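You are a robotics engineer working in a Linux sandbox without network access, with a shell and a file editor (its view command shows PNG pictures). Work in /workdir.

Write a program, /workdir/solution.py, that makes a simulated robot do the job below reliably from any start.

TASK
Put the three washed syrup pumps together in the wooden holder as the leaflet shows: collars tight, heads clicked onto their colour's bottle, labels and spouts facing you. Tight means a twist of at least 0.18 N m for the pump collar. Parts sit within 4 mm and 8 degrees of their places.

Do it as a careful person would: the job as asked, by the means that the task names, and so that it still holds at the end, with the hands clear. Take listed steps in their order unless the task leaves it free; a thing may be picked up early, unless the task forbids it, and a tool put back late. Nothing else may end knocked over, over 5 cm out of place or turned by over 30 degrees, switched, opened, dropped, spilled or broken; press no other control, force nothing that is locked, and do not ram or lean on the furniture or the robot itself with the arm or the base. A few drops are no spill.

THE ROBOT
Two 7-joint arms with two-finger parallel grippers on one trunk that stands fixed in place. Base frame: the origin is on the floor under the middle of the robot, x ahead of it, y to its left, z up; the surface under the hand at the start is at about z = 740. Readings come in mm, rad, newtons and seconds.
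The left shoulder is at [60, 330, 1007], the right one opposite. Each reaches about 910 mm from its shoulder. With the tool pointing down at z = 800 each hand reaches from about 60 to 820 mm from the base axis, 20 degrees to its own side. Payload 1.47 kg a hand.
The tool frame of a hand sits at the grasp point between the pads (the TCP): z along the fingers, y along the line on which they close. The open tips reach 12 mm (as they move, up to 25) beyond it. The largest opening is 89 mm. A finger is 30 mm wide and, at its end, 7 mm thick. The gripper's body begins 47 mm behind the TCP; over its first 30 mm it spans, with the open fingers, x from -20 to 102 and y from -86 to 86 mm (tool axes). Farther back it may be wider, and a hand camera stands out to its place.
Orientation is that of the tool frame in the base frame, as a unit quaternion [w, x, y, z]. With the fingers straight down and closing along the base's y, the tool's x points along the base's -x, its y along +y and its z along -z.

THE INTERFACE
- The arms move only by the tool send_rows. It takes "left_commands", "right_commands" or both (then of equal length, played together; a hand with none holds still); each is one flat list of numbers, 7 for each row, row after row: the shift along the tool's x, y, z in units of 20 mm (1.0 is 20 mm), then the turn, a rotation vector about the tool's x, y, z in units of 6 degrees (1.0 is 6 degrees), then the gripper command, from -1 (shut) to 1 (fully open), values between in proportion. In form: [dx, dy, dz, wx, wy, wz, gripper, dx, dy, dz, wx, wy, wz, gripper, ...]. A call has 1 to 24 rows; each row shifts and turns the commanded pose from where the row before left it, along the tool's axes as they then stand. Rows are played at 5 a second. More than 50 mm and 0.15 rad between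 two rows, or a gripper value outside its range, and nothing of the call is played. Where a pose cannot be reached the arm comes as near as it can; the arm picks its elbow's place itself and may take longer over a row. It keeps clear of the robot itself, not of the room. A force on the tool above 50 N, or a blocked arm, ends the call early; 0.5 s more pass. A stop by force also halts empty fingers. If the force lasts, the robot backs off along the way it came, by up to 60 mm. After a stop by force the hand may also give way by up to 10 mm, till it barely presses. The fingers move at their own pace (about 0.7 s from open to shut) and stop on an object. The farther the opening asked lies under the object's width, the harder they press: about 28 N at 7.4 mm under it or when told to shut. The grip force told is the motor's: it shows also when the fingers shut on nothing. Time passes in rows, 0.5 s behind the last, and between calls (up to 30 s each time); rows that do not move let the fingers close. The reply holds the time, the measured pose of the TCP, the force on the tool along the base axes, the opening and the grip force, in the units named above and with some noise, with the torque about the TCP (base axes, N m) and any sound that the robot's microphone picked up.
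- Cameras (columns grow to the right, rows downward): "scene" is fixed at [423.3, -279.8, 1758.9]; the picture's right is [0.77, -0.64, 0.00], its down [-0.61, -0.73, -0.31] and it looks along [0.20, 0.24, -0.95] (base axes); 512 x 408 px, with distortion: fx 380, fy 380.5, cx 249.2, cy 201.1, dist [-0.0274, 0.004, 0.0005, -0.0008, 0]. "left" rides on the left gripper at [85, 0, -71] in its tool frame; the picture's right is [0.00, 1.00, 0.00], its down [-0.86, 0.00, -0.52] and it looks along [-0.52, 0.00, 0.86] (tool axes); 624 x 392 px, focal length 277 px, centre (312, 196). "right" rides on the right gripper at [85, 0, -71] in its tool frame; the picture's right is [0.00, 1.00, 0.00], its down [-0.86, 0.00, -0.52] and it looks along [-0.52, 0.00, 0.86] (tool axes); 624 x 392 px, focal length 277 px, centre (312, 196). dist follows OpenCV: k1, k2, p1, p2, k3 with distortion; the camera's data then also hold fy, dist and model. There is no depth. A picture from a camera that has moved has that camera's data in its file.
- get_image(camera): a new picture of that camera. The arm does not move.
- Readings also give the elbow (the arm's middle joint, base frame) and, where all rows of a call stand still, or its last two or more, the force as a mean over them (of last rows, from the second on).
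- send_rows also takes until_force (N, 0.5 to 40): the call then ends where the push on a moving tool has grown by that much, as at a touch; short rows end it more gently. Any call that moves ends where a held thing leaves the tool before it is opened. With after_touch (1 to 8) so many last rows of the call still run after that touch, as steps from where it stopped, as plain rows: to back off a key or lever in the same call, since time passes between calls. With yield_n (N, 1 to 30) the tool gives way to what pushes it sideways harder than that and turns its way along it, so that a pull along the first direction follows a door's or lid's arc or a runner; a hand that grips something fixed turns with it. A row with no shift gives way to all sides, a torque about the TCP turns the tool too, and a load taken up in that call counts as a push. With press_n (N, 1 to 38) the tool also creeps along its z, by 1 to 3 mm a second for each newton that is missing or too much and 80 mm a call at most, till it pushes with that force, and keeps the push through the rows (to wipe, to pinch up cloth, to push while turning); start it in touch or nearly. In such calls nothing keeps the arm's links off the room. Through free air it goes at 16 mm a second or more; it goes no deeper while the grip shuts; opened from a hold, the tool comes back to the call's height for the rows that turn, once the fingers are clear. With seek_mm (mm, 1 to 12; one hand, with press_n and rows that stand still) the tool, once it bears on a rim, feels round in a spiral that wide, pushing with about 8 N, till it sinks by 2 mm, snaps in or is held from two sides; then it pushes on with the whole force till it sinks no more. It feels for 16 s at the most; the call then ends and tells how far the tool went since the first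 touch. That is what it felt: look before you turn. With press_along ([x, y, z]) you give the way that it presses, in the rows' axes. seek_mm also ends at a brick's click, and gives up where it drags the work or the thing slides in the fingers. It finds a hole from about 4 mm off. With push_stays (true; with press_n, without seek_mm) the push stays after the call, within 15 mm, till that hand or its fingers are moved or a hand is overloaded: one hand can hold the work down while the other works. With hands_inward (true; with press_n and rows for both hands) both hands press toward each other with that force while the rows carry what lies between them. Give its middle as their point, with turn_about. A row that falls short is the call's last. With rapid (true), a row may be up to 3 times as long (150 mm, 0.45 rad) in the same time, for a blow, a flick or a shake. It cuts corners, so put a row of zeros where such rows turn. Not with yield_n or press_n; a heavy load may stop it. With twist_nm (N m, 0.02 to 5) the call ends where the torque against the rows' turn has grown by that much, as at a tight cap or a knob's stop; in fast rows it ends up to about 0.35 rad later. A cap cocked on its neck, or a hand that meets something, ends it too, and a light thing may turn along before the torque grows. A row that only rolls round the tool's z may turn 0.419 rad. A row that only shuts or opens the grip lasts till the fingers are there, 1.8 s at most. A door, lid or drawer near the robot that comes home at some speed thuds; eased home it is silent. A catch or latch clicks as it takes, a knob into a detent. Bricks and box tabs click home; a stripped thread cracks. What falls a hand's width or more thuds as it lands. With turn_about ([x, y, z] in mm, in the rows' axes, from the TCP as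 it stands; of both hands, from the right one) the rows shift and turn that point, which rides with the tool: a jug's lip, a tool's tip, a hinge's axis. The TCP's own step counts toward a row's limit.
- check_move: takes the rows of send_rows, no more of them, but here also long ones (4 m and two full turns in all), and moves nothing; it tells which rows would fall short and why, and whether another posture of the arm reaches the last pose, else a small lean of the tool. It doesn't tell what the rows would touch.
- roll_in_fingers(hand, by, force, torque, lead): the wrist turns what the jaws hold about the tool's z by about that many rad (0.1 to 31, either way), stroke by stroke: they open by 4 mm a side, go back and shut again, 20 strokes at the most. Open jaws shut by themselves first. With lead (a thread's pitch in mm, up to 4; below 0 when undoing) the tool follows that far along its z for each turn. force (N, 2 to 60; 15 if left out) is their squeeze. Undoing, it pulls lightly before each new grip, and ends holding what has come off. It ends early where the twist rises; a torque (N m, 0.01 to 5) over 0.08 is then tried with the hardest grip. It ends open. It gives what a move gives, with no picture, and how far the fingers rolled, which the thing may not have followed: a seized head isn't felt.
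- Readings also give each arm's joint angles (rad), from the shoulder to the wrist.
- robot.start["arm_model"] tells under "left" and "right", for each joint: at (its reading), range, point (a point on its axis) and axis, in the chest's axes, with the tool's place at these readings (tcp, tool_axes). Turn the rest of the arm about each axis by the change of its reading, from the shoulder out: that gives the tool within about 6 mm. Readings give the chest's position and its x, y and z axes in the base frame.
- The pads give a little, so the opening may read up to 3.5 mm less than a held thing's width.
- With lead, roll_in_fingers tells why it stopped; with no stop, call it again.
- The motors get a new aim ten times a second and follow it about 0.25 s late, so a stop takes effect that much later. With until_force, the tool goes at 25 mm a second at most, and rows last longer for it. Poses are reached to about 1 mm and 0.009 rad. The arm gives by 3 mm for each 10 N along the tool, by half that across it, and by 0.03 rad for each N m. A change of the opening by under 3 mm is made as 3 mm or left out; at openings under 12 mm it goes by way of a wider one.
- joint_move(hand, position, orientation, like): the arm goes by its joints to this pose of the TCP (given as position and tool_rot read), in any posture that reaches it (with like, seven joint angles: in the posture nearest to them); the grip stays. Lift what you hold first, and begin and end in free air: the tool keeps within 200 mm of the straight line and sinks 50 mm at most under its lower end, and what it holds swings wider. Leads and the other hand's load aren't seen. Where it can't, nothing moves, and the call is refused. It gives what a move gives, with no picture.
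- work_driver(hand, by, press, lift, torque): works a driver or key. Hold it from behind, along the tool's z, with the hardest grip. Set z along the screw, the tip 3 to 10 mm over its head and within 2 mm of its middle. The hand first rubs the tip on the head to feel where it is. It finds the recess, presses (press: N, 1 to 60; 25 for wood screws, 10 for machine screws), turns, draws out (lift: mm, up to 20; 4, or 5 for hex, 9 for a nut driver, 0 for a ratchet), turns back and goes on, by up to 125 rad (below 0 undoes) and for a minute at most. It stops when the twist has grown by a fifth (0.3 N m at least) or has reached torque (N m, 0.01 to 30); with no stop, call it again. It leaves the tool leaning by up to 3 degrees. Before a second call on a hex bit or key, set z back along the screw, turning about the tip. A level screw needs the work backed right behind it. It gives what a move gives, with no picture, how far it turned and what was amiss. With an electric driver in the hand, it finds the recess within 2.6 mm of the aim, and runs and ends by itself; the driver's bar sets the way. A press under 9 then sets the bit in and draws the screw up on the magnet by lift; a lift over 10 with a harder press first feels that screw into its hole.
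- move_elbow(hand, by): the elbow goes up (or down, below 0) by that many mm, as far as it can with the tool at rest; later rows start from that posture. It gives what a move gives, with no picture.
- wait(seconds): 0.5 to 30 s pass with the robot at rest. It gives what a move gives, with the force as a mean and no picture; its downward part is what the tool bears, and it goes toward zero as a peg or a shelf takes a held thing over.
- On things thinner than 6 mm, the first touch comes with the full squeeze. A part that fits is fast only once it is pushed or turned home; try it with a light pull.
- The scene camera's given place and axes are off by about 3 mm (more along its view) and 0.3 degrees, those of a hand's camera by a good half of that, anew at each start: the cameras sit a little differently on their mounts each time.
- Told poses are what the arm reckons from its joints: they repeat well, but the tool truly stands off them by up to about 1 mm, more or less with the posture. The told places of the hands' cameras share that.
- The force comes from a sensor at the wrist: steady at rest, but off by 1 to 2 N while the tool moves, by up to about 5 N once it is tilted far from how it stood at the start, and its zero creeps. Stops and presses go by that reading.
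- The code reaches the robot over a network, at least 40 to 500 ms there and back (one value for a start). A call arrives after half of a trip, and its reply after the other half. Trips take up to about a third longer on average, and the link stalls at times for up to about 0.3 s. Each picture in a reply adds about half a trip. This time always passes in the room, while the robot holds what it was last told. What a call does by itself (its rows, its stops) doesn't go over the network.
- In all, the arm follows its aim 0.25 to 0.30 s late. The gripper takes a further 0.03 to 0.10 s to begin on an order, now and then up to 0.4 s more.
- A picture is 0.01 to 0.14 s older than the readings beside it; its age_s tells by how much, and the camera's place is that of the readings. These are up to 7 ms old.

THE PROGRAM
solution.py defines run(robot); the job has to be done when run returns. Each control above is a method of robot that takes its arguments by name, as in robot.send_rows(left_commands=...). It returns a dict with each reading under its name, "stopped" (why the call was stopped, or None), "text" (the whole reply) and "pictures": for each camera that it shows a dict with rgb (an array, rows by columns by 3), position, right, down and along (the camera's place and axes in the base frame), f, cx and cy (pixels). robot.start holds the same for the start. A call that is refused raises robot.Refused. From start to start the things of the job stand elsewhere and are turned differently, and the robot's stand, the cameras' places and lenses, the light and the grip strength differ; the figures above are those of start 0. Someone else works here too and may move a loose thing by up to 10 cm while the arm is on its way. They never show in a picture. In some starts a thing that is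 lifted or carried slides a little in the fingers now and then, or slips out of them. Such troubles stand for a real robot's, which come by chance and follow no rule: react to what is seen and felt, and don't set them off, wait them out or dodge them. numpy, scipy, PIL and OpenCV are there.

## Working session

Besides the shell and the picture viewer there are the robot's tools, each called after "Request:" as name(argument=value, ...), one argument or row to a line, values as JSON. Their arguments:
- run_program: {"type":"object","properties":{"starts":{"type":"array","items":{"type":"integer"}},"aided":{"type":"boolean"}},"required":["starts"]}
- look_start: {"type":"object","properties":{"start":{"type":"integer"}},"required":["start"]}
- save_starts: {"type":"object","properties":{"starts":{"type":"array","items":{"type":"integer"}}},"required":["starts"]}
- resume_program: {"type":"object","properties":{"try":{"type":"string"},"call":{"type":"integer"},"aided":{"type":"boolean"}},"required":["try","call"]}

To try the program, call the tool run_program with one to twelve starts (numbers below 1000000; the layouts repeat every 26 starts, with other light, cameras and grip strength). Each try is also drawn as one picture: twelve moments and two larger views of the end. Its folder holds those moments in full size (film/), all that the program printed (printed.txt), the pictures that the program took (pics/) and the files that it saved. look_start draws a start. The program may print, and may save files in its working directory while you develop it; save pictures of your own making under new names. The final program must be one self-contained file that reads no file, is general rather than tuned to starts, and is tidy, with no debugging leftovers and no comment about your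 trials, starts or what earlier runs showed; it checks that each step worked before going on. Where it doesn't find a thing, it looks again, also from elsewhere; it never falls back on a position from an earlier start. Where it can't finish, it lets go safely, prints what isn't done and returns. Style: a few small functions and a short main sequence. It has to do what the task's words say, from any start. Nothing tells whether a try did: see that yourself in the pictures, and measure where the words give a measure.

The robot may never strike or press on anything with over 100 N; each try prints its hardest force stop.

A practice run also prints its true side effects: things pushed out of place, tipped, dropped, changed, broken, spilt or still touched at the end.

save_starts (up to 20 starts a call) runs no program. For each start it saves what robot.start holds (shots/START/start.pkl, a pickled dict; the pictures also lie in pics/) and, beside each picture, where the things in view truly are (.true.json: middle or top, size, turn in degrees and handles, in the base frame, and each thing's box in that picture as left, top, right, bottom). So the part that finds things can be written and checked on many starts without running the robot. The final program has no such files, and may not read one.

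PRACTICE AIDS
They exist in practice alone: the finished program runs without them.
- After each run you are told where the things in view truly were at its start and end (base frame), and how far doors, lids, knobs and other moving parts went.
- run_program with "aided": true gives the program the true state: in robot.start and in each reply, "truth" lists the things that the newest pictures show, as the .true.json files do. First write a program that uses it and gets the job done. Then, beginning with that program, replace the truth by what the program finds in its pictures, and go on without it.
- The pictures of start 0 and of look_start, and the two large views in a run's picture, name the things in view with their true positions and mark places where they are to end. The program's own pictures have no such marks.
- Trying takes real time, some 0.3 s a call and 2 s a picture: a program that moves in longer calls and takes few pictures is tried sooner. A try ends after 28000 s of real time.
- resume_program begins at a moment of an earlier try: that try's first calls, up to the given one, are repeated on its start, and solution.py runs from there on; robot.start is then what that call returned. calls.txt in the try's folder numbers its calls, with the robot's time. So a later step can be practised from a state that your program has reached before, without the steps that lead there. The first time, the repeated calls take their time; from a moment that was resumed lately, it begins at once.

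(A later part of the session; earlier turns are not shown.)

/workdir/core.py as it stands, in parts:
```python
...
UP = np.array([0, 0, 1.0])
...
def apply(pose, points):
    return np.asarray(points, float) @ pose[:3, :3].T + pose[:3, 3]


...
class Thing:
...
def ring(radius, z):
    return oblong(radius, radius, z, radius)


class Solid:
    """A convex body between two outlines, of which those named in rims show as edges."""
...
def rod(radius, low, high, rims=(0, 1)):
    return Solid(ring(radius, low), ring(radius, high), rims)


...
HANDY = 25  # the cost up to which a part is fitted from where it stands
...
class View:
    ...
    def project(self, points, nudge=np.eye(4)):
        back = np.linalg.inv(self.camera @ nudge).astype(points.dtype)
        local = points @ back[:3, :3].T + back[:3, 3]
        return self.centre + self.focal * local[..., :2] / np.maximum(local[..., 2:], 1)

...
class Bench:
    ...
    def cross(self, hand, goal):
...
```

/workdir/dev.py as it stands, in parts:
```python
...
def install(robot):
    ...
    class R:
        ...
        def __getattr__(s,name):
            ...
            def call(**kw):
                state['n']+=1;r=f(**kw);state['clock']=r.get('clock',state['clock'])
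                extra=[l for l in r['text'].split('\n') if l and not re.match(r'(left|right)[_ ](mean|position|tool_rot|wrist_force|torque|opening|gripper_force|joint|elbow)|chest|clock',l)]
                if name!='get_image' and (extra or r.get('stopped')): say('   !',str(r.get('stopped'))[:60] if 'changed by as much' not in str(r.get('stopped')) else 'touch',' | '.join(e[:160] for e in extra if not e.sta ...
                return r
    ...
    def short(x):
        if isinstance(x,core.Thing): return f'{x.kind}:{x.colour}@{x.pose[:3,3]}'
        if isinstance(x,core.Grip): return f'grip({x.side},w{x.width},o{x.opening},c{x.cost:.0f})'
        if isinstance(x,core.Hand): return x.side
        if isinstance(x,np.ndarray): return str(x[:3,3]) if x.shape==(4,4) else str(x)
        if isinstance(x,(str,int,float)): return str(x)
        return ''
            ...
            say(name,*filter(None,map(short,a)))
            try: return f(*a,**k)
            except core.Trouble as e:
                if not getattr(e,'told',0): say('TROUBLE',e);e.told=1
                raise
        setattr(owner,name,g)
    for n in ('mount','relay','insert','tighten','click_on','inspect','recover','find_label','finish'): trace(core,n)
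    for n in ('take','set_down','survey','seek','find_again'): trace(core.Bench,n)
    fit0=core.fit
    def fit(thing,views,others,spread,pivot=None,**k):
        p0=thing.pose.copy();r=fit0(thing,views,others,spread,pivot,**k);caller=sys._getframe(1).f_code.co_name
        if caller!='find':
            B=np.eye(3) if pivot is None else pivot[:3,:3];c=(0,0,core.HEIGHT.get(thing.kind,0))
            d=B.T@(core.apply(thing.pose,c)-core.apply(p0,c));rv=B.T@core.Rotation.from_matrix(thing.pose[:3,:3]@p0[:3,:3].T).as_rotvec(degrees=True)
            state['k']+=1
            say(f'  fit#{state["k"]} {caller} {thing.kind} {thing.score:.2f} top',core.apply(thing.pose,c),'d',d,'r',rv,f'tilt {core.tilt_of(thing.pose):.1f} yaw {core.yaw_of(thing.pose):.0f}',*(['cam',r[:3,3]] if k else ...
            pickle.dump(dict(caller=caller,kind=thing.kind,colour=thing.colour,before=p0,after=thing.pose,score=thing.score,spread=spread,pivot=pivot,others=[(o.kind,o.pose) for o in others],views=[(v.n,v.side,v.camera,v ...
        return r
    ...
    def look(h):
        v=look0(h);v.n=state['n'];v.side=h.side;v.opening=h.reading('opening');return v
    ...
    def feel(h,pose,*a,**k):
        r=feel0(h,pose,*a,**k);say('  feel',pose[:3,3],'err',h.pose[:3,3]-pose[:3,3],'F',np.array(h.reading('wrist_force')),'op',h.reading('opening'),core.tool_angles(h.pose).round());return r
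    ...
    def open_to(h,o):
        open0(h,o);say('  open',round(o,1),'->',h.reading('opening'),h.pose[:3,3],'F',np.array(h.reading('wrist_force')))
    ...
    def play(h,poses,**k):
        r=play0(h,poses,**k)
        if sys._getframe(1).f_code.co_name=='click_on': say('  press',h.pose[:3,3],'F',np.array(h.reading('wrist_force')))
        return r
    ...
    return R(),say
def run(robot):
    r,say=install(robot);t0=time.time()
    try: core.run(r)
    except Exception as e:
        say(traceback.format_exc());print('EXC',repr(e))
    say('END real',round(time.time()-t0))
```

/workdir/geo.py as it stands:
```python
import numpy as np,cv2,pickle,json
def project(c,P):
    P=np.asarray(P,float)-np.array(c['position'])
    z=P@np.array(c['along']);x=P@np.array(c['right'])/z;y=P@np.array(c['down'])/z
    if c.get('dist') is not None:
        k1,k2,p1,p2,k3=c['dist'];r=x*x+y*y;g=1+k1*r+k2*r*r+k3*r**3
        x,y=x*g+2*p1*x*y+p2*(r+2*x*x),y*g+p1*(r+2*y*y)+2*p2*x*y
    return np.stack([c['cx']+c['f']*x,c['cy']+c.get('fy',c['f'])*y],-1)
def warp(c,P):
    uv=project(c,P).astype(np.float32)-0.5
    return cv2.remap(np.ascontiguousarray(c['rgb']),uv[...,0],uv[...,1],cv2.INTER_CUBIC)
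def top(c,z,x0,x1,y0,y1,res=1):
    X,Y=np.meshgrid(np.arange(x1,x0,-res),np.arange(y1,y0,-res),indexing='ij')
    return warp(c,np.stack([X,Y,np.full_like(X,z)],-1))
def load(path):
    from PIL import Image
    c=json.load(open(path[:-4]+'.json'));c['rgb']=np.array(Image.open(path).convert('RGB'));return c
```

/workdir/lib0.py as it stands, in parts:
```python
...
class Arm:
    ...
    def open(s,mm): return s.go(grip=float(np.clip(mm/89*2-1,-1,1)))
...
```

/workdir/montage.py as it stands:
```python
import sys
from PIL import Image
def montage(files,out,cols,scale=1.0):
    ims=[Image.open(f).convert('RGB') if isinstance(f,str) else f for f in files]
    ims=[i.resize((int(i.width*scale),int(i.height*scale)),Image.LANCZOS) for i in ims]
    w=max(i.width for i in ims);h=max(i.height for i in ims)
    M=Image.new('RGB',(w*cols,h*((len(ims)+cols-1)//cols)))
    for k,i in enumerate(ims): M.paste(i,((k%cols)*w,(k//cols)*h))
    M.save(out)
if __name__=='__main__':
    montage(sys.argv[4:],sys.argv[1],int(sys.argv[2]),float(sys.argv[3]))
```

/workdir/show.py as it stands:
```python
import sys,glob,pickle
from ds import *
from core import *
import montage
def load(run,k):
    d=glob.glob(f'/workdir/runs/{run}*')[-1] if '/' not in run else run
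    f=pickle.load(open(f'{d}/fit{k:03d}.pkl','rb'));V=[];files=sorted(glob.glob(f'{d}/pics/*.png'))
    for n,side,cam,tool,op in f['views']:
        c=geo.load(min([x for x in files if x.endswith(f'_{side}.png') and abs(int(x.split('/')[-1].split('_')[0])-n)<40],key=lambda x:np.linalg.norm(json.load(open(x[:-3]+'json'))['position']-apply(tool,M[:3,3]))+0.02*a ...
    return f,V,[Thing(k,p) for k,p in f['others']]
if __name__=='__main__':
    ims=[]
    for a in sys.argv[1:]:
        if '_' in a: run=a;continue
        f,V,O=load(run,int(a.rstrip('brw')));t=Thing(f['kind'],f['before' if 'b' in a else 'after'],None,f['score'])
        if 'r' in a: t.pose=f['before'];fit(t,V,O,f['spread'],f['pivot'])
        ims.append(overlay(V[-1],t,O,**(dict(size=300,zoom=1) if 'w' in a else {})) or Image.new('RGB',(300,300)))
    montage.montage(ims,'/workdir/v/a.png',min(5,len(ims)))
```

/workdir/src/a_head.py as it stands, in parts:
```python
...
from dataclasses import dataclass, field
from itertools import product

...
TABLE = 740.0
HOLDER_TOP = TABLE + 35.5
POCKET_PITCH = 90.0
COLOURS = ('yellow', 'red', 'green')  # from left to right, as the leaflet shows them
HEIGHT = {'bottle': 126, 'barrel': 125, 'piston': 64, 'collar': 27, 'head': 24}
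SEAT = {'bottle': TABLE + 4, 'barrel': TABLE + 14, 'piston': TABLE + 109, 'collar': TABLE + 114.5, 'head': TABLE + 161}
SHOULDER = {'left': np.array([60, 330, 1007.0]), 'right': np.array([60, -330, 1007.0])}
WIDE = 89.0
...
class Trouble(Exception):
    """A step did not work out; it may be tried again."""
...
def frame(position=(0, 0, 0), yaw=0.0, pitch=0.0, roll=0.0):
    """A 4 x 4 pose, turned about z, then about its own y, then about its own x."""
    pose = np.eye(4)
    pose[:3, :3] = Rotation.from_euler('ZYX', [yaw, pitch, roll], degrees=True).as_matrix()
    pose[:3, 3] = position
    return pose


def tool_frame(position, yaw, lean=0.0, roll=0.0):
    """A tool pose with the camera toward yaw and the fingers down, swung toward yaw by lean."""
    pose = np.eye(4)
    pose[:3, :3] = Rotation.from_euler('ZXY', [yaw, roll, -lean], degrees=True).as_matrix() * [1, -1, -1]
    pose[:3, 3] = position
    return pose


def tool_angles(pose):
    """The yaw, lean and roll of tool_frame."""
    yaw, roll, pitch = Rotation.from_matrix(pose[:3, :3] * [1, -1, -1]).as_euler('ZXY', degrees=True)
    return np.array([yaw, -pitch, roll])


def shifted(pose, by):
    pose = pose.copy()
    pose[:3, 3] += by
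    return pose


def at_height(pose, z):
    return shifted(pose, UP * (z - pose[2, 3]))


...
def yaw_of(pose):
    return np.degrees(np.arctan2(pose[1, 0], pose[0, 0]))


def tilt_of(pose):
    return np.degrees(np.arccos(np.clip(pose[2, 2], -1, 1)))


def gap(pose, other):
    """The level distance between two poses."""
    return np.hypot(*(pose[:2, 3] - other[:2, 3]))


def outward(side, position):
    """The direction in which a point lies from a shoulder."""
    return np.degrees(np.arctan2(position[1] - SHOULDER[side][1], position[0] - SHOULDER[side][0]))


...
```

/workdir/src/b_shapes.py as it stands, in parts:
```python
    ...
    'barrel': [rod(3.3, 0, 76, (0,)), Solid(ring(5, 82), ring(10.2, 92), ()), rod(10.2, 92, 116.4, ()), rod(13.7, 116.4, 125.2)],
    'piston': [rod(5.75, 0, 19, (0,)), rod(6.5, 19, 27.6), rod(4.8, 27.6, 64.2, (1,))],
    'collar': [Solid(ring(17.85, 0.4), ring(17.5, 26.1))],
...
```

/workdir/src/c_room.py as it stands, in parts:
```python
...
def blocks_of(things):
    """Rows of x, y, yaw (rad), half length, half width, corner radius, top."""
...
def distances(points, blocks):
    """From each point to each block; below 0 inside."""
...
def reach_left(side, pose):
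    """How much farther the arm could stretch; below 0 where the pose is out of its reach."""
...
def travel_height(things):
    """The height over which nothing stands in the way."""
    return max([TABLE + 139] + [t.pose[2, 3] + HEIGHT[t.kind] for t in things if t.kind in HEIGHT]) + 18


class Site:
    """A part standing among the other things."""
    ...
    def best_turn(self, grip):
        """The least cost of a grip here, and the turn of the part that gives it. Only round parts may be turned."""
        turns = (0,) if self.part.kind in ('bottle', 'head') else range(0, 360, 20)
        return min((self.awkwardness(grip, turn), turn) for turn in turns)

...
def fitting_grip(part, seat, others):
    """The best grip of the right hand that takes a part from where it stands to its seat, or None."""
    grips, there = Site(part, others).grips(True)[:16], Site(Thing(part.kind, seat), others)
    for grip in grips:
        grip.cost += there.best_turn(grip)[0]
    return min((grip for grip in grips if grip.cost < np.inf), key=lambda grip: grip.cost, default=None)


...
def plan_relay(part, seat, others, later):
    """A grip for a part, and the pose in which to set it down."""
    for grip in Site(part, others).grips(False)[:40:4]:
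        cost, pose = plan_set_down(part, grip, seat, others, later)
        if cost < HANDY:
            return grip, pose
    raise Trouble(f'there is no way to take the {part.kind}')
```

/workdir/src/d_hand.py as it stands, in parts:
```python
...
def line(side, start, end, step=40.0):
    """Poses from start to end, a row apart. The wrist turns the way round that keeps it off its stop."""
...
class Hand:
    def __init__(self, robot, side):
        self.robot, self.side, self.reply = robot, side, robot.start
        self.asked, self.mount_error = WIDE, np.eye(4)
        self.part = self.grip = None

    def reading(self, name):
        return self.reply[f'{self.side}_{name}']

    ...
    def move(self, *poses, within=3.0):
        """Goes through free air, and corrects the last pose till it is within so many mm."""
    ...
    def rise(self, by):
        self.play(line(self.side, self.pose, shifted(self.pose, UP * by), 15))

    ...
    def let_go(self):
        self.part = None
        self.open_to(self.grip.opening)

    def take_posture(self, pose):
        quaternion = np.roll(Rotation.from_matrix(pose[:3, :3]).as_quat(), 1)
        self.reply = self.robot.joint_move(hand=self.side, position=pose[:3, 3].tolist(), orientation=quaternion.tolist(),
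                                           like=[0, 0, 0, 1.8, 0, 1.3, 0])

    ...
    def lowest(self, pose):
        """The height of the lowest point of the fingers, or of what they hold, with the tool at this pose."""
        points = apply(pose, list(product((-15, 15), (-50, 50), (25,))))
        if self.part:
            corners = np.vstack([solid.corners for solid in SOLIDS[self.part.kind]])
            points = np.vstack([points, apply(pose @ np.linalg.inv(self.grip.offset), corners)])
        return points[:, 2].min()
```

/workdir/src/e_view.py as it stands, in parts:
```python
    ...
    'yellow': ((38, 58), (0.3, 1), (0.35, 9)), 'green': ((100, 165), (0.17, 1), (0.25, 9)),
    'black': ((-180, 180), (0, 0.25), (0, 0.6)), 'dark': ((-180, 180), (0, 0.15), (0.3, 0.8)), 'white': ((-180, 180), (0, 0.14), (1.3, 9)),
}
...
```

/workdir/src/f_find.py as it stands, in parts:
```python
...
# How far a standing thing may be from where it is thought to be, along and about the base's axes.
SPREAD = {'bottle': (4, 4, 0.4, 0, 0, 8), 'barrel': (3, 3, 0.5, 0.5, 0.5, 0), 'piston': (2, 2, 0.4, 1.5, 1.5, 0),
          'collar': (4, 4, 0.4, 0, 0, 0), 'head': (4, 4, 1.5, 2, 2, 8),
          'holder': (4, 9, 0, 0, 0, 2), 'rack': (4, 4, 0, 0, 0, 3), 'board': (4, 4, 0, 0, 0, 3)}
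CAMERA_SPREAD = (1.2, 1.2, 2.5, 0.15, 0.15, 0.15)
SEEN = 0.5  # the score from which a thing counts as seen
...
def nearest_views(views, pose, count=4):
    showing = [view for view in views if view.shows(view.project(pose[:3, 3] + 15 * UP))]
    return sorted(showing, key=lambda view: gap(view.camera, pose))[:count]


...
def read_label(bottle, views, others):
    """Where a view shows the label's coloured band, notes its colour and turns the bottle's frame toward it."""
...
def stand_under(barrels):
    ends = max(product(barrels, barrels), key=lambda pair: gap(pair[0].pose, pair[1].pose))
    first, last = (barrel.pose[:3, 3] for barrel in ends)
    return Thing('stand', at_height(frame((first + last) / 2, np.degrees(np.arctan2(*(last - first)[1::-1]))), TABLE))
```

View /workdir/start0/pics/000_scene.png

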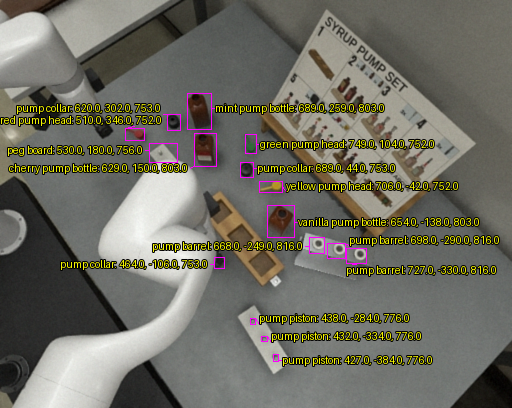

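```bash
cd /workdir && export OMP_NUM_THREADS=1 OPENBLAS_NUM_THREADS=1 && grep -n "piston" runs/015_start302/log.txt | cut -c1-150 | grep fit | head -30
cat > t_pist.py <<'EOF'
from show import *
import sys
ims=[]
run='015_start302'
for k in map(int,sys.argv[1:]):
    f,V,O=load(run,k);v=V[-1];t=Thing('piston',f['before'])
    c=v.project(apply(t.pose,[(0,0,0),(0,0,64)]));m=c.mean(0);h=max(abs(c[0]-c[1]).max()*0.6,35);z=560/(2*h)
    A=np.array([[z,0,-(m[0]-h/2)*z],[0,z,-(m[1]-h)*z]])
    im=cv2.warpAffine(np.float32(v.pic['rgb']) if hasattr(v,'pic') else v.rgb*110,A,(280,560),flags=cv2.INTER_CUBIC);im=np.clip(im*1.3,0,255).astype(np.uint8)
    e=apply(np.linalg.inv(t.pose),v.eye);u=e*[1,1,0];u/=np.linalg.norm(u);w=np.cross(UP,u)
    for zz in range(0,66,4):
        for s in (-1,1):
            p=A@[*v.project(apply(t.pose,w*9*s+UP*zz)),1];cv2.circle(im,tuple(np.int32(p)),2,(0,255,255),-1)
        if zz%8==0: cv2.putText(im,str(zz),tuple(np.int32(p)+[5,4]),0,0.4,(255,255,0),1)
    cv2.putText(im,f'{k} {np.degrees(np.arctan2(np.hypot(*e[:2]),e[2]-30)):.0f}deg',(3,12),0,0.45,(255,0,255),1)
    ims.append(Image.fromarray(im))
montage.montage(ims,'/workdir/v/a.png',len(ims))
EOF
python3 t_pist.py 42 44 30 36 50
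```

```text
113:[176 291s]   fit#30 see_again piston 0.60 top [ 615.3 -493.4  807.9] d [ 0.1 -0.5  0. ] r [ 0.2 -0.2 -0. ] tilt 0.1 yaw 84
114:[178 292s]   fit#31 see_again piston 0.64 top [ 615.9 -494.5  808. ] d [ 0.6 -1.1  0. ] r [-0.7 -0.5  0. ] tilt 0.8 yaw 84
119:[184 302s]   fit#32 see_held piston 0.51 top [ 520.1 -124.9  966. ] d [ 0.3  0.2 -3.8] r [-0.2 -2.6 -0. ] tilt 3.0 yaw 160
126:[193 313s]   fit#34 inspect piston 0.58 top [ 553.2 -110.2  914. ] d [ 0.9 -0.2  1. ] r [-0.4  0.4  0.1] tilt 0.5 yaw 160
129:[195 321s]   fit#35 see_again piston 0.63 top [ 619.5 -443.8  807.9] d [-1.   0.1  0. ] r [-1.   0.8  0. ] tilt 1.5 yaw 84
130:[197 322s]   fit#36 see_again piston 0.65 top [ 618.8 -444.4  808. ] d [-0.7 -0.6  0. ] r [ 1.1 -0.6  0. ] tilt 0.3 yaw 84
135:[206 337s]   fit#37 see_held piston 0.48 top [ 516.2 -207.3  995.9] d [0.2 0.1 0. ] r [-0.3 -3.6 -0. ] tilt 3.9 yaw -140
142:[216 349s]   fit#39 inspect piston 0.69 top [ 552.3 -201.8  914. ] d [ 0.3 -1.1  1. ] r [ 0.3 -0.2  0. ] tilt 0.4 yaw -140
145:[218 354s]   fit#40 see_again piston 0.71 top [ 626.1 -393.5  807.9] d [0.1 0.9 0. ] r [-1.2 -0.2  0. ] tilt 1.6 yaw 84
146:[220 356s]   fit#41 see_again piston 0.66 top [ 625.6 -394.2  807.9] d [-0.5 -0.7 -0. ] r [-1.1 -1.1 -0. ] tilt 3.0 yaw 84
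151:[226 366s]   fit#42 see_held piston 0.36 top [ 517.1 -296.9  997.2] d [ 0.2  0.  -0.8] r [ 0.1 -4.6  0. ] tilt 4.8 yaw 160
155:[235 376s]   fit#44 see_held piston 0.39 top [ 516.1 -295.8  996.1] d [ 0.5 -0.  -0.8] r [-0.1 -5.3 -0. ] tilt 5.4 yaw 159
163:[250 394s]   fit#46 inspect piston 0.44 top [ 556.7 -289.1  910.7] d [ 3.7  0.6 -2.3] r [-0.7  2.1  0. ] tilt 2.3 yaw 160
173:[263 416s]   fit#50 see_in_pump piston 0.63 top [ 553.7 -110.2  914. ] d [ 0.6 -0.   0. ] r [ 0.3  0.4 -0. ] tilt 0.4 yaw 160
193:[290 534s]   fit#55 see_in_pump piston 0.66 top [ 551.9 -201.6  914. ] d [-0.4  0.2 -0. ] r [-0.9 -0.4  0. ] tilt 0.9 yaw -140
227:[333 685s]   fit#63 see_in_pump piston 0.47 top [ 557.2 -288.5  910.7] d [ 0.5  0.6 -0. ] r [ 0.4  0.9 -0. ] tilt 3.1 yaw 160
231:[342 695s]   fit#65 see_in_pump piston 0.49 top [ 556.8 -288.6  910.7] d [ 0.1  0.5 -0. ] r [-0.8  0.1  0. ] tilt 2.7 yaw 160
```

View /workdir/v/a.png

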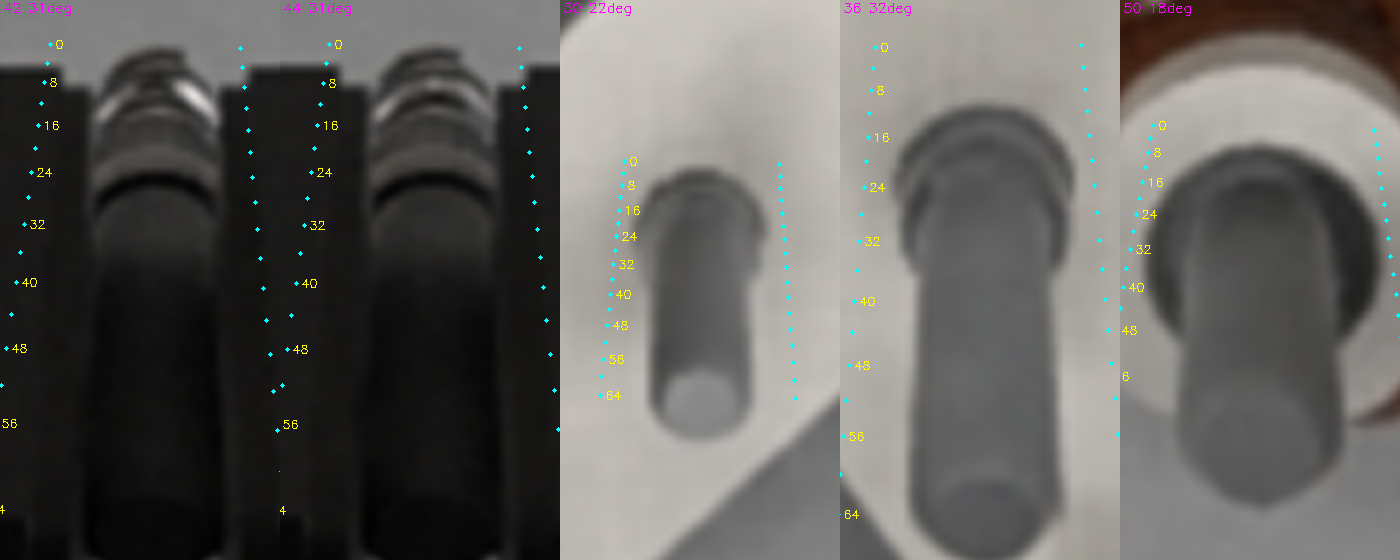

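```bash
cd /workdir && export OMP_NUM_THREADS=1 OPENBLAS_NUM_THREADS=1 && python3 - <<'EOF'
import re
s=open('t_dims.py').read()
s=re.sub(r"'piston':\(dict.*\n","'piston':(dict(rp=6.5,zp=28,rs=4.8,zs=60.5,rt=3.3,zt=64),lambda p:([rod(5.5,0,19,()),rod(p['rp'],19,p['zp']),rod(p['rs'],p['zp'],p['zs'],()),Solid(ring(p['rs'],p['zs']),ring(p['rt'],p['zt']),(1,))],[])),\n",s)
open('t_dims.py','w').write(s)
EOF
timeout 550 python3 t_dims.py piston; cat runs/015_start302/printed.txt | head -20; cat truthlay.py | head -40
```

```text
piston 34 score [0.79 0.84] {'rp': 6.5, 'zp': 28.0, 'rs': 4.8, 'zs': 60.5, 'rt': 3.3, 'zt': 64.0}
piston 34 score [0.78 0.85] {'rp': 6.51, 'zp': 27.58, 'rs': 4.83, 'zs': 61.6, 'rt': 3.39, 'zt': 64.06}
EXC Trouble('the collar would not go in')
import json,numpy as np,cv2,os
from core import Thing,frame,apply
import geo
def to_thing(t):
    n=t['name'];c=np.array(t['centre'],float);z0=t['foot_top_z'][0]
    kind={'peg board':'board','drying stand':'stand','piston holder':'rack'}.get(n,n.split()[-1])
    col={'vanilla':'yellow','cherry':'red','mint':'green','yellow':'yellow','red':'red','green':'green'}.get(n.split()[0])
    if kind in('board','stand','rack'): return Thing(kind,frame([c[0],c[1],740],t['yaw']))
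    if kind not in('bottle','barrel','piston','collar','head'): return None
    P=frame(c,t['yaw']+90,0,180) if t['tilt']>170 else frame(c,t['yaw']-90)
    if kind=='head' and 2<t['tilt']<10: P=frame(c,t['yaw']-90,-t['tilt'])
    P[:3,3]=apply(P,(-18 if kind=='head' else 0,0,-t['size'][2]/2))
    th=Thing(kind,P,col);th.tilt=t['tilt'];return th
def holder_of(s):
    if os.path.exists('/workdir/holders.json'): return json.load(open('/workdir/holders.json'))[str(s%26)]
    best={}
    for cam in ('scene','right','left'):
        c=geo.load(f'/workdir/shots/{s}/pics/000_{cam}.png')
        for x in (450,500,550,600,650):
            for y in range(-400,101,50):
                X,Y=np.meshgrid(np.arange(-50,51,2.),np.arange(-150,151,2.),indexing='ij')
                im=geo.warp(c,np.stack([X+x,Y+y,0*X+774],-1)).astype(float)
                m=(abs(X)<38)&(abs(Y)<134)&~((abs(X)<26)&(abs((Y+45)%90-45)<26))
                f=(im[...,0]-im[...,2]>40)&(im[...,1]>0.6*im[...,0])
                best[x,y]=best.get((x,y),0)+f[m].mean()-f[~m].mean()
    return max(best,key=best.get)
def layout(s):
    s%=26;T=[]
    for d in [s]+[k for k in range(s+26,400,26) if os.path.exists(f'/workdir/shots/{k}')]:
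        for cam in ('scene','right','left'):
            for t in json.load(open(f'/workdir/shots/{d}/pics/000_{cam}.true.json'))['things']:
                th=to_thing(t)
                if th and not any(o.kind==th.kind and np.linalg.norm(o.pose[:2,3]-th.pose[:2,3])<10 for o in T): T.append(th)
    for k,sub in (('stand','barrel'),('rack','piston')):
        if not any(t.kind==k for t in T):
            P=np.array([t.pose[:2,3] for t in T if t.kind==sub]);d=P[0]-P[-1]
            T.append(Thing(k,frame([*P.mean(0),740],np.degrees(np.arctan2(d[1],d[0])))))
    if not any(t.kind=='board' for t in T):
        b=json.load(open('/workdir/boards.json')).get(str(s))
        if b: T.append(Thing('board',frame([b[0],b[1],740],b[2])))
```

```bash
cd /workdir && python3 - <<'EOF'
import re
def sub(f,a,b):
    s=open(f).read();assert a in s,(f,a);open(f,'w').write(s.replace(a,b))
sub('src/b_shapes.py',"'piston': [rod(5.75, 0, 19, (0,)), rod(6.5, 19, 27.6), rod(4.8, 27.6, 64.2, (1,))],",
 "'piston': [rod(5.5, 0, 19, ()), rod(6.5, 19, 27.6), rod(4.8, 27.6, 61.6, ()), Solid(ring(4.8, 61.6), ring(3.4, 64), (1,))],")
sub('src/f_find.py',"'piston': (2, 2, 0.4, 1.5, 1.5, 0)","'piston': (2, 2, 0.4, 0.6, 0.6, 0)")
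sub('src/e_view.py',"'black': ((-180, 180), (0, 0.25), (0, 0.6)), 'dark'","'table': ((-180, 180), (0, 0.15), (0.65, 1.3)),\n    'black': ((-180, 180), (0, 0.25), (0, 0.6)), 'dark'")
EOF
cat > src/g_bench.py <<'EOF'


# ---------------------------------------------------------------- the table and what stands on it

PARK = {'left': tool_frame((300, 500, 1080), 35), 'right': tool_frame((300, -500, 1080), -35)}
LOOKOUTS = {'left': [(400, 290), (560, 350), (700, 290), (700, 50), (560, 110), (400, 50)],
            'right': [(400, -440), (560, -500), (700, -440), (700, -190), (560, -250), (400, -190)]}
INVENTORY = [(kind, None, 3 if kind in HEIGHT else 1) for kind in ('barrel', 'bottle', 'rack', 'board', 'piston', 'collar')]
INVENTORY += [('head', colour, 1) for colour in COLOURS]
# How far a held part may have slid or swung, along and about the tool's axes.
HELD_SPREAD = {'bottle': (1.5, 0.3, 4, 0.4, 2.5, 0.3), 'barrel': (1.5, 0.3, 4, 0.4, 2.5, 0.3), 'piston': (0.5, 0.3, 3, 0.3, 0.5, 0.3),
               'collar': (1.5, 0.3, 4, 0.4, 2.5, 0.3), 'head': (1.5, 0.3, 4, 0.4, 2.5, 3)}


class Bench:
    def __init__(self, robot):
        self.hands = {side: Hand(robot, side) for side in SHOULDER}
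        self.right = self.hands['right']
        self.things, self.holder = [], None
        self.pumps = {colour: [] for colour in COLOURS}
        self.lookouts = cycle([(0, 0, 0), (-45, 60, 25), (-45, -60, -25)])

    def others(self, thing):
        return [other for other in self.things if other is not thing]

    def fitted(self):
        return [part for pump in self.pumps.values() for part in pump]

    def loose(self, *kinds):
        return [thing for thing in self.things if thing.kind in kinds and thing not in self.fitted()]

    def seat(self, kind, colour):
        """Where a part belongs, with its label or spout toward the robot."""
        pocket = self.holder.pose @ frame((0, POCKET_PITCH * (1 - COLOURS.index(colour)), 0), yaw=180)
        return at_height(pocket, SEAT[kind])

    def travel(self, hand, goal):
        """Brings a hand over a pose, high enough to pass over everything, with the other hand out of its way."""
        for other in self.hands.values():
            if other is not hand and gap(other.pose, PARK[other.side]) > 30:
                self.cross(other, PARK[other.side])
        self.cross(hand, goal)

    def cross(self, hand, goal):
        top = travel_height(self.others(hand.part))
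        start, end = (shifted(pose, UP * max(0, top - hand.lowest(pose))) for pose in (hand.pose, goal))
        between = []
        if min(reach_left(hand.side, pose) for pose in line(hand.side, start, end)) < -1:
            hub = SHOULDER[hand.side] + 400 * frame(yaw=outward(hand.side, start[:3, 3] / 2 + end[:3, 3] / 2))[:3, 0]
            between = [shifted(pose, (hub - pose[:3, 3]) * [1, 1, 0]) for pose in (start, end)]
        hand.move(start, *between, end)

    def look_over(self):
        """Views of the whole table, from other places than the last time."""
        (dx, dy, yaw), views = next(self.lookouts), []
        for side, hand in self.hands.items():
            hand.asked = WIDE
            for x, y in LOOKOUTS[side]:
                self.travel(hand, tool_frame((x + dx, y + dy, 1000), yaw, 31))
                views.append(hand.look())
        return views

    def calibrate(self, holder, views):
        """Corrects both cameras, and the views that they took, by the empty holder."""
        self.things, close = [holder, Thing('leaflet', holder.pose @ frame((255, 0, 0)))], []
        for yaw in (-100, 0, 90, 170):
            self.travel(self.right, tool_frame(holder.pose[:3, 3], yaw))
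            close.append(self.right.look())
        self.right.mount_error = fit(holder, close, [], (2, 3, 0, 0, 0, 0.5), camera_spread=CAMERA_SPREAD)
        left = views[:len(LOOKOUTS['left'])]
        for view in views[len(left):]:
            view.camera = view.camera @ self.right.mount_error
        self.hands['left'].mount_error = fit(holder, left, [], np.zeros(6), camera_spread=CAMERA_SPREAD)
        self.holder = holder
        return close

    def locate_holder(self, views):
        """Finds the holder, unless it still stands in its place. What is fitted in it goes with it."""
        if self.holder and self.confirm(self.holder, nearest_views(views, self.holder.pose)):
            return []
        holder = find('holder', None, views, [thing for thing in self.things if thing.kind == 'leaflet'])
        if holder is None:
            raise Trouble('the holder is not to be seen')
        if self.holder is None:
            return self.calibrate(holder, views)
        for thing in [*self.fitted(), self.holder]:
            thing.pose = holder.pose @ np.linalg.inv(self.holder.pose) @ thing.pose
        return []

    def seek(self, views):
        """Adds the things that are not accounted for, and tells whether all are now."""
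        complete = True
        for kind, colour, count in INVENTORY:
            while len(known := [t for t in self.things if t.kind == kind and colour in (None, t.colour)]) < count:
                if not (thing := find(kind, colour, views, self.things)):
                    complete = False
                    break
                self.things.append(thing)
            if kind == 'barrel' and len(known) == count and not self.loose('stand'):
                self.things.append(stand_under(known))
        return complete

    def survey(self):
        """Looks over the table, forgets what is no longer in its place, and seeks all that is missing."""
        views = self.look_over()
        close = self.locate_holder(views)
        for thing in self.loose('rack', 'board', *HEIGHT):
            if not self.confirm(thing, nearest_views(views, thing.pose)):
                self.things.remove(thing)
        if not self.seek(views):
            views += self.look_over()
            self.seek(views)
        for bottle in self.loose('bottle'):
            read_label(bottle, views + close, self.others(bottle))

    def confirm(self, thing, views, spread=None):
        """Tells whether the views show a thing about where it is thought to be, and corrects its pose by them."""
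        seen = Thing(thing.kind, thing.pose, thing.colour)
        fit(seen, views, self.others(thing), spread or SPREAD[thing.kind])
        if seen.score > SEEN:
            thing.pose = seen.pose
        return seen.score > SEEN

    def see_again(self, thing, views, spread=None):
        if not self.confirm(thing, views, spread):
            raise Trouble(f'the {thing.kind} is not where it was')

    def take(self, part, grip):
        """Looks at a part from high up and from close by, grips it and lifts it clear."""
        hand = self.hands[grip.side]
        hand.asked, hand.grip = WIDE, grip
        self.travel(hand, part.pose @ grip.offset)
        views = [hand.look()]
        self.see_again(part, views)
        above = UP * (part.pose[2, 3] + HEIGHT[part.kind] + 10 - hand.lowest(part.pose @ grip.offset))
        hand.asked = grip.opening
        if hand.pose[2, 3] > shifted(part.pose @ grip.offset, above)[2, 3] + 15:
            hand.move(shifted(part.pose @ grip.offset, above))
            self.see_again(part, views + [hand.look()])
        hand.move(shifted(part.pose @ grip.offset, above), within=0.6)
        if hand.feel(part.pose @ grip.offset, step=5) > 3:
            raise Trouble(f'the fingers met something on their way to the {part.kind}')
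        hand.open_to(0)
        if abs(hand.reading('opening') - grip.width) > 4:
            raise Trouble(f'the fingers missed the {part.kind}')
        hand.part, hand.origin = part, part.pose
        grip.offset = np.linalg.inv(part.pose) @ hand.pose
        hand.rise(30)

    def see_held(self, hand, view):
        """Corrects the grip by how the held part shows, since it may have slid or swung in the fingers."""
        part, across = hand.part, hand.pose[:3, 1]
        seen = Thing(part.kind, shifted(part.pose, across * (across @ (hand.pose[:3, 3] - part.pose[:3, 3]))), part.colour)
        fit(seen, [view], [], HELD_SPREAD[part.kind], pivot=hand.pose @ frame((0, 0, 12)))
        if seen.score > SEEN:
            part.pose, hand.grip.offset = seen.pose, np.linalg.inv(seen.pose) @ hand.pose

    def set_down(self, hand, pose):
        part = hand.part
        self.travel(hand, pose @ hand.grip.offset)
        self.see_held(hand, hand.look())
        hand.move(at_height(pose @ hand.grip.offset, hand.pose[2, 3]), within=0.6)
        hand.feel(shifted(pose @ hand.grip.offset, UP * -4), force=4, step=5)
        hand.let_go()
        part.pose = at_height(part.pose, pose[2, 3])

    def free_hands(self):
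        """Puts back what a hand still holds, or else opens it where it is."""
        for hand in self.hands.values():
            if hand.part:
                self.set_down(hand, hand.origin)
            elif hand.grip and hand.asked < hand.grip.opening:
                hand.let_go()
EOF
cat > src/h_task.py <<'EOF'


# ---------------------------------------------------------------- the steps of the leaflet

# For each part: the height of its foot when it comes level with what takes it, and when it is let go.
ENTRY = {'bottle': HOLDER_TOP, 'barrel': TABLE + 130, 'piston': TABLE + 139, 'collar': TABLE + 149, 'head': TABLE + 173}
RELEASE = {'bottle': SEAT['bottle'], 'barrel': SEAT['barrel'] + 5, 'piston': SEAT['piston'] + 3, 'collar': TABLE + 123.5, 'head': TABLE + 169}
FEEL_ROUND = [(0, 0), (0, 0), (1.2, 0), (-1.2, 0), (0, 1.2), (0, -1.2), (1.6, 1.6), (-1.6, -1.6), (1.6, -1.6), (-1.6, 1.6)]
IN_PUMP = {'holder': (1, 1, 0, 0, 0, 0.3), 'bottle': (1, 1, 0.4, 0.3, 0.3, 1), 'barrel': (1.2, 1.2, 0.4, 0.5, 0.5, 0),
           'collar': (1.2, 1.2, 0.4, 0.5, 0.5, 0)}


def top_of(part):
    return apply(part.pose, (0, 0, HEIGHT[part.kind]))


def look_at_seat(bench, pose):
    """A view of a pump from a little behind the pose in which the hand is to work on it."""
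    hand, back = bench.right, -frame(yaw=tool_angles(pose)[0])[:3, 0]
    high = shifted(pose, UP * (travel_height(bench.others(hand.part)) - hand.lowest(pose)))
    steps = [step for step in (35, 20, 0) if step == 0 or reach_left('right', shifted(high, step * back)) > 3]
    bench.travel(hand, shifted(pose, steps[0] * back))
    return hand.look()


def centred_seat(bench, kind, colour):
    """A part's seat, on the axis of the topmost wide part of its pump."""
    seat, wide = bench.seat(kind, colour), [part for part in bench.pumps[colour] if part.kind != 'piston']
    return shifted(seat, (top_of(wide[-1]) - seat[:3, 3]) * [1, 1, 0]) if wide else seat


def insert(bench, colour):
    """Brings the held part over its seat and feels it in."""
    hand, part, kind = bench.right, bench.right.part, bench.right.part.kind
    base = [thing for thing in [bench.holder, *bench.pumps[colour]] if thing.kind != 'piston'][-1]
    turn = frame(yaw=Site(Thing(kind, bench.seat(kind, colour)), bench.others(part)).best_turn(hand.grip)[1])
    for attempt, offset in enumerate(FEEL_ROUND):
        if attempt < 2:
            view = look_at_seat(bench, bench.seat(kind, colour) @ turn @ hand.grip.offset)
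            bench.see_held(hand, view)
            bench.see_again(base, [view], IN_PUMP[base.kind])
        over = shifted(centred_seat(bench, kind, colour) @ turn, (*offset, 0))
        if attempt < 2:
            bench.travel(hand, over @ hand.grip.offset)
        hand.move(at_height(over, ENTRY[kind] + 4) @ hand.grip.offset, within=0.3)
        if hand.feel(at_height(over, ENTRY[kind] - 4) @ hand.grip.offset, step=2) < 2:
            if hand.feel(at_height(over, RELEASE[kind]) @ hand.grip.offset, step=3) < 3:
                return
        hand.rise(ENTRY[kind] + 4 - part.pose[2, 3])
    raise Trouble(f'the {kind} would not go in')


def tighten(bench, colour):
    hand, axis = bench.right, centred_seat(bench, 'collar', colour)[:2, 3]
    hand.move(tool_frame((*axis, TABLE + 152), tool_angles(hand.pose)[0]), within=0.4)
    for _ in range(3):
        hand.reply = hand.robot.roll_in_fingers(hand='right', by=25, force=15, torque=0.27, lead=2.7)
        hand.asked = hand.reading('opening')
        if 'rose to the torque' in hand.reply['text']:
            return
    raise Trouble('the collar does not come tight')


def click_on(bench):
    hand = bench.right
    for _ in range(16):
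        hand.play([shifted(hand.pose, UP * -1.5)])
        if 'snap' in hand.reply['text']:
            return
        if hand.reading('wrist_force')[2] > 44:
            break
    raise Trouble('the head does not click')


def inspect(bench, part, colour):
    """Checks that a part shows in its seat, from another side too if need be."""
    seat, hand = centred_seat(bench, part.kind, colour), bench.right
    ahead = outward('right', seat[:3, 3])
    part.pose = seat @ frame(yaw=yaw_of(part.pose) - yaw_of(seat))
    for pose in (hand.pose, tool_frame(seat[:3, 3], ahead + 60), tool_frame(seat[:3, 3], ahead - 60)):
        seen = Thing(part.kind, part.pose, part.colour)
        fit(seen, [look_at_seat(bench, pose)], bench.others(part), (0.8, 0.8, 3, 0.7, 0.7, 3))
        if seen.score > SEEN and abs(seen.pose[2, 3] - seat[2, 3]) < 4:
            part.pose = at_height(seen.pose, seat[2, 3])
            return
    raise Trouble(f'the {part.kind} does not sit in its place')


def find_label(bench, bottle):
    """Looks at a bottle's faces in turn, as far as the right hand reaches them."""
    for yaw in yaw_of(bottle.pose) + np.arange(0, 360, 90):
        pose = tool_frame((*bottle.pose[:2, 3], travel_height(bench.things) + 25), yaw)
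        if bottle.colour is None and reach_left('right', pose) > 0:
            bench.right.asked = WIDE
            bench.travel(bench.right, pose)
            views = [bench.right.look()]
            bench.see_again(bottle, views)
            read_label(bottle, views, bench.others(bottle))


def before_fitting(bench, part):
    """The other things as they will stand when a part's turn comes."""
    earlier = list(HEIGHT)[:list(HEIGHT).index(part.kind)]
    coming = [Thing(kind, bench.seat(kind, colour)) for colour, pump in bench.pumps.items() for kind in earlier[len(pump):]]
    return [thing for thing in bench.others(part) if thing not in bench.loose(*earlier)] + coming


def relay(bench, part, seat):
    """Carries a part to a free spot, from where the right hand can fit it."""
    grip, pose = plan_relay(part, seat, bench.others(part), before_fitting(bench, part))
    bench.take(part, grip)
    bench.set_down(bench.hands[grip.side], pose)


def ease_of(part, others):
    grips = Site(part, others).grips(False)
    return grips[0].cost if grips else np.inf


def clear_the_way(bench):
    """Carries off the small parts that the growing pumps would hem in."""
    for part in bench.loose('collar', 'head'):
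        if distances(part.pose[None, :3, 3], blocks_of([bench.holder])[1:]) < 110:
            if ease_of(part, bench.others(part)) + 15 < ease_of(part, before_fitting(bench, part)):
                relay(bench, part, bench.seat(part.kind, part.colour or 'red'))


def mount(bench, part):
    colour = part.colour or min(COLOURS, key=lambda colour: len(bench.pumps[colour]))
    for _ in range(3):
        if part.kind == 'bottle':
            find_label(bench, part)
            colour = part.colour
        seat = bench.seat(part.kind, colour or 'red')
        grip = fitting_grip(part, seat, bench.others(part))
        if colour and grip and (grip.cost < HANDY or part.kind in ('barrel', 'piston')):
            break
        relay(bench, part, seat)
    else:
        raise Trouble(f'the {part.kind} does not come to hand')
    bench.take(part, grip)
    insert(bench, colour)
    if part.kind == 'head':
        click_on(bench)
    bench.right.let_go()
    if part.kind == 'collar':
        tighten(bench, colour)
    inspect(bench, part, colour)
    bench.pumps[colour].append(part)


def assemble(bench):
    while (step := min(len(pump) for pump in bench.pumps.values())) < len(HEIGHT):
        kind = list(HEIGHT)[step]
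        if kind == 'bottle':
            clear_the_way(bench)
        if not bench.loose(kind):
            raise Trouble(f'a {kind} is not to be seen')
        mount(bench, min(bench.loose(kind), key=lambda part: ease_of(part, bench.others(part))))


def run(robot):
    bench = Bench(robot)
    for hand in bench.hands.values():
        hand.take_posture(PARK[hand.side])
    for _ in range(4):
        try:
            bench.free_hands()
            bench.survey()
            assemble(bench)
            break
        except (Trouble, robot.Refused) as trouble:
            print(f'Setback: {trouble}.')
    bench.free_hands()
    bench.travel(bench.right, PARK['right'])
    for colour, pump in bench.pumps.items():
        if len(pump) < len(HEIGHT):
            print(f'Not done: the {colour} pump lacks its {", ".join(list(HEIGHT)[len(pump):])}.')
EOF
python3 - <<'EOF'
def sub(f,a,b):
    s=open(f).read();assert a in s,(f,a);open(f,'w').write(s.replace(a,b))
import os;os.chdir('/workdir')
sub('src/a_head.py','from itertools import product','from itertools import cycle, product')
sub('src/d_hand.py','self.part = self.grip = None','self.part = self.grip = self.origin = None')
sub('dev.py',"caller=sys._getframe(1).f_code.co_name\n        if caller!='find':","caller=sys._getframe(1).f_code.co_name\n        if caller=='confirm': caller=sys._getframe(2).f_code.co_name;caller=sys._getframe(3).f_code.co_name if caller=='see_again' else caller\n        if caller!='find':")
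sub('dev.py',"""    fit0=core.fit
""","""    mount0=core.mount
    def mount(bench,part):
        pickle.dump((bench.things,bench.holder,bench.pumps,{s:h.mount_error for s,h in bench.hands.items()},{s:h.asked for s,h in bench.hands.items()}),open(f'state{state["n"]}.pkl','wb'));mount0(bench,part)
    core.mount=mount
    find0=core.find
    def find(kind,*a):
        t=find0(kind,*a);say('  find',kind,*([short(t),f'{t.score:.2f} tilt {core.tilt_of(t.pose):.0f} yaw {core.yaw_of(t.pose):.0f}'] if t else ['NONE']));return t
    core.find=find
    fit0=core.fit
""")
sub('dev.py',"if name!='get_image' and (extra or r.get('stopped')): say(","extra=[e for e in extra if not re.match('(left|right)_mean|send_rows',e)]\n                if name!='get_image' and (extra or r.get('stopped')): say(")
sub('dev.py',"def run(robot):","""def resume(robot,path,then=None):
    r,say=install(robot);init0=core.Bench.__init__;survey0=core.Bench.survey;posture0=core.Hand.take_posture
    def init(b,robot):
        init0(b,robot);b.things,b.holder,b.pumps,errors,asked=pickle.load(open('/workdir/runs/'+path,'rb'))
        for s,h in b.hands.items(): h.mount_error,h.asked=errors[s],asked[s]
    def survey(b): core.Bench.survey=survey0;core.Hand.take_posture=posture0
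    core.Bench.__init__=init;core.Bench.survey=survey;core.Hand.take_posture=lambda *a:0
    try:
        if then: b=core.Bench(r);survey(b);then(b,say)
        else: core.run(r)
    except Exception as e:
        say(traceback.format_exc());print('EXC',repr(e))
def run(robot):""")
EOF
./build.sh && python3 -c "import core" && sed -n 14,18p dev.py
```

```text
                state['n']+=1;r=f(**kw);state['clock']=r.get('clock',state['clock'])
                extra=[l for l in r['text'].split('\n') if l and not re.match(r'(left|right)[_ ](mean|position|tool_rot|wrist_force|torque|opening|gripper_force|joint|elbow)|chest|clock',l)]
                extra=[e for e in extra if not re.match('(left|right)_mean|send_rows',e)]
                if name!='get_image' and (extra or r.get('stopped')): say('   !',str(r.get('stopped'))[:60] if 'changed by as much' not in str(r.get('stopped')) else 'touch',' | '.join(e[:160] for e in extra if not e.startswith('stopped')))
                return r
```

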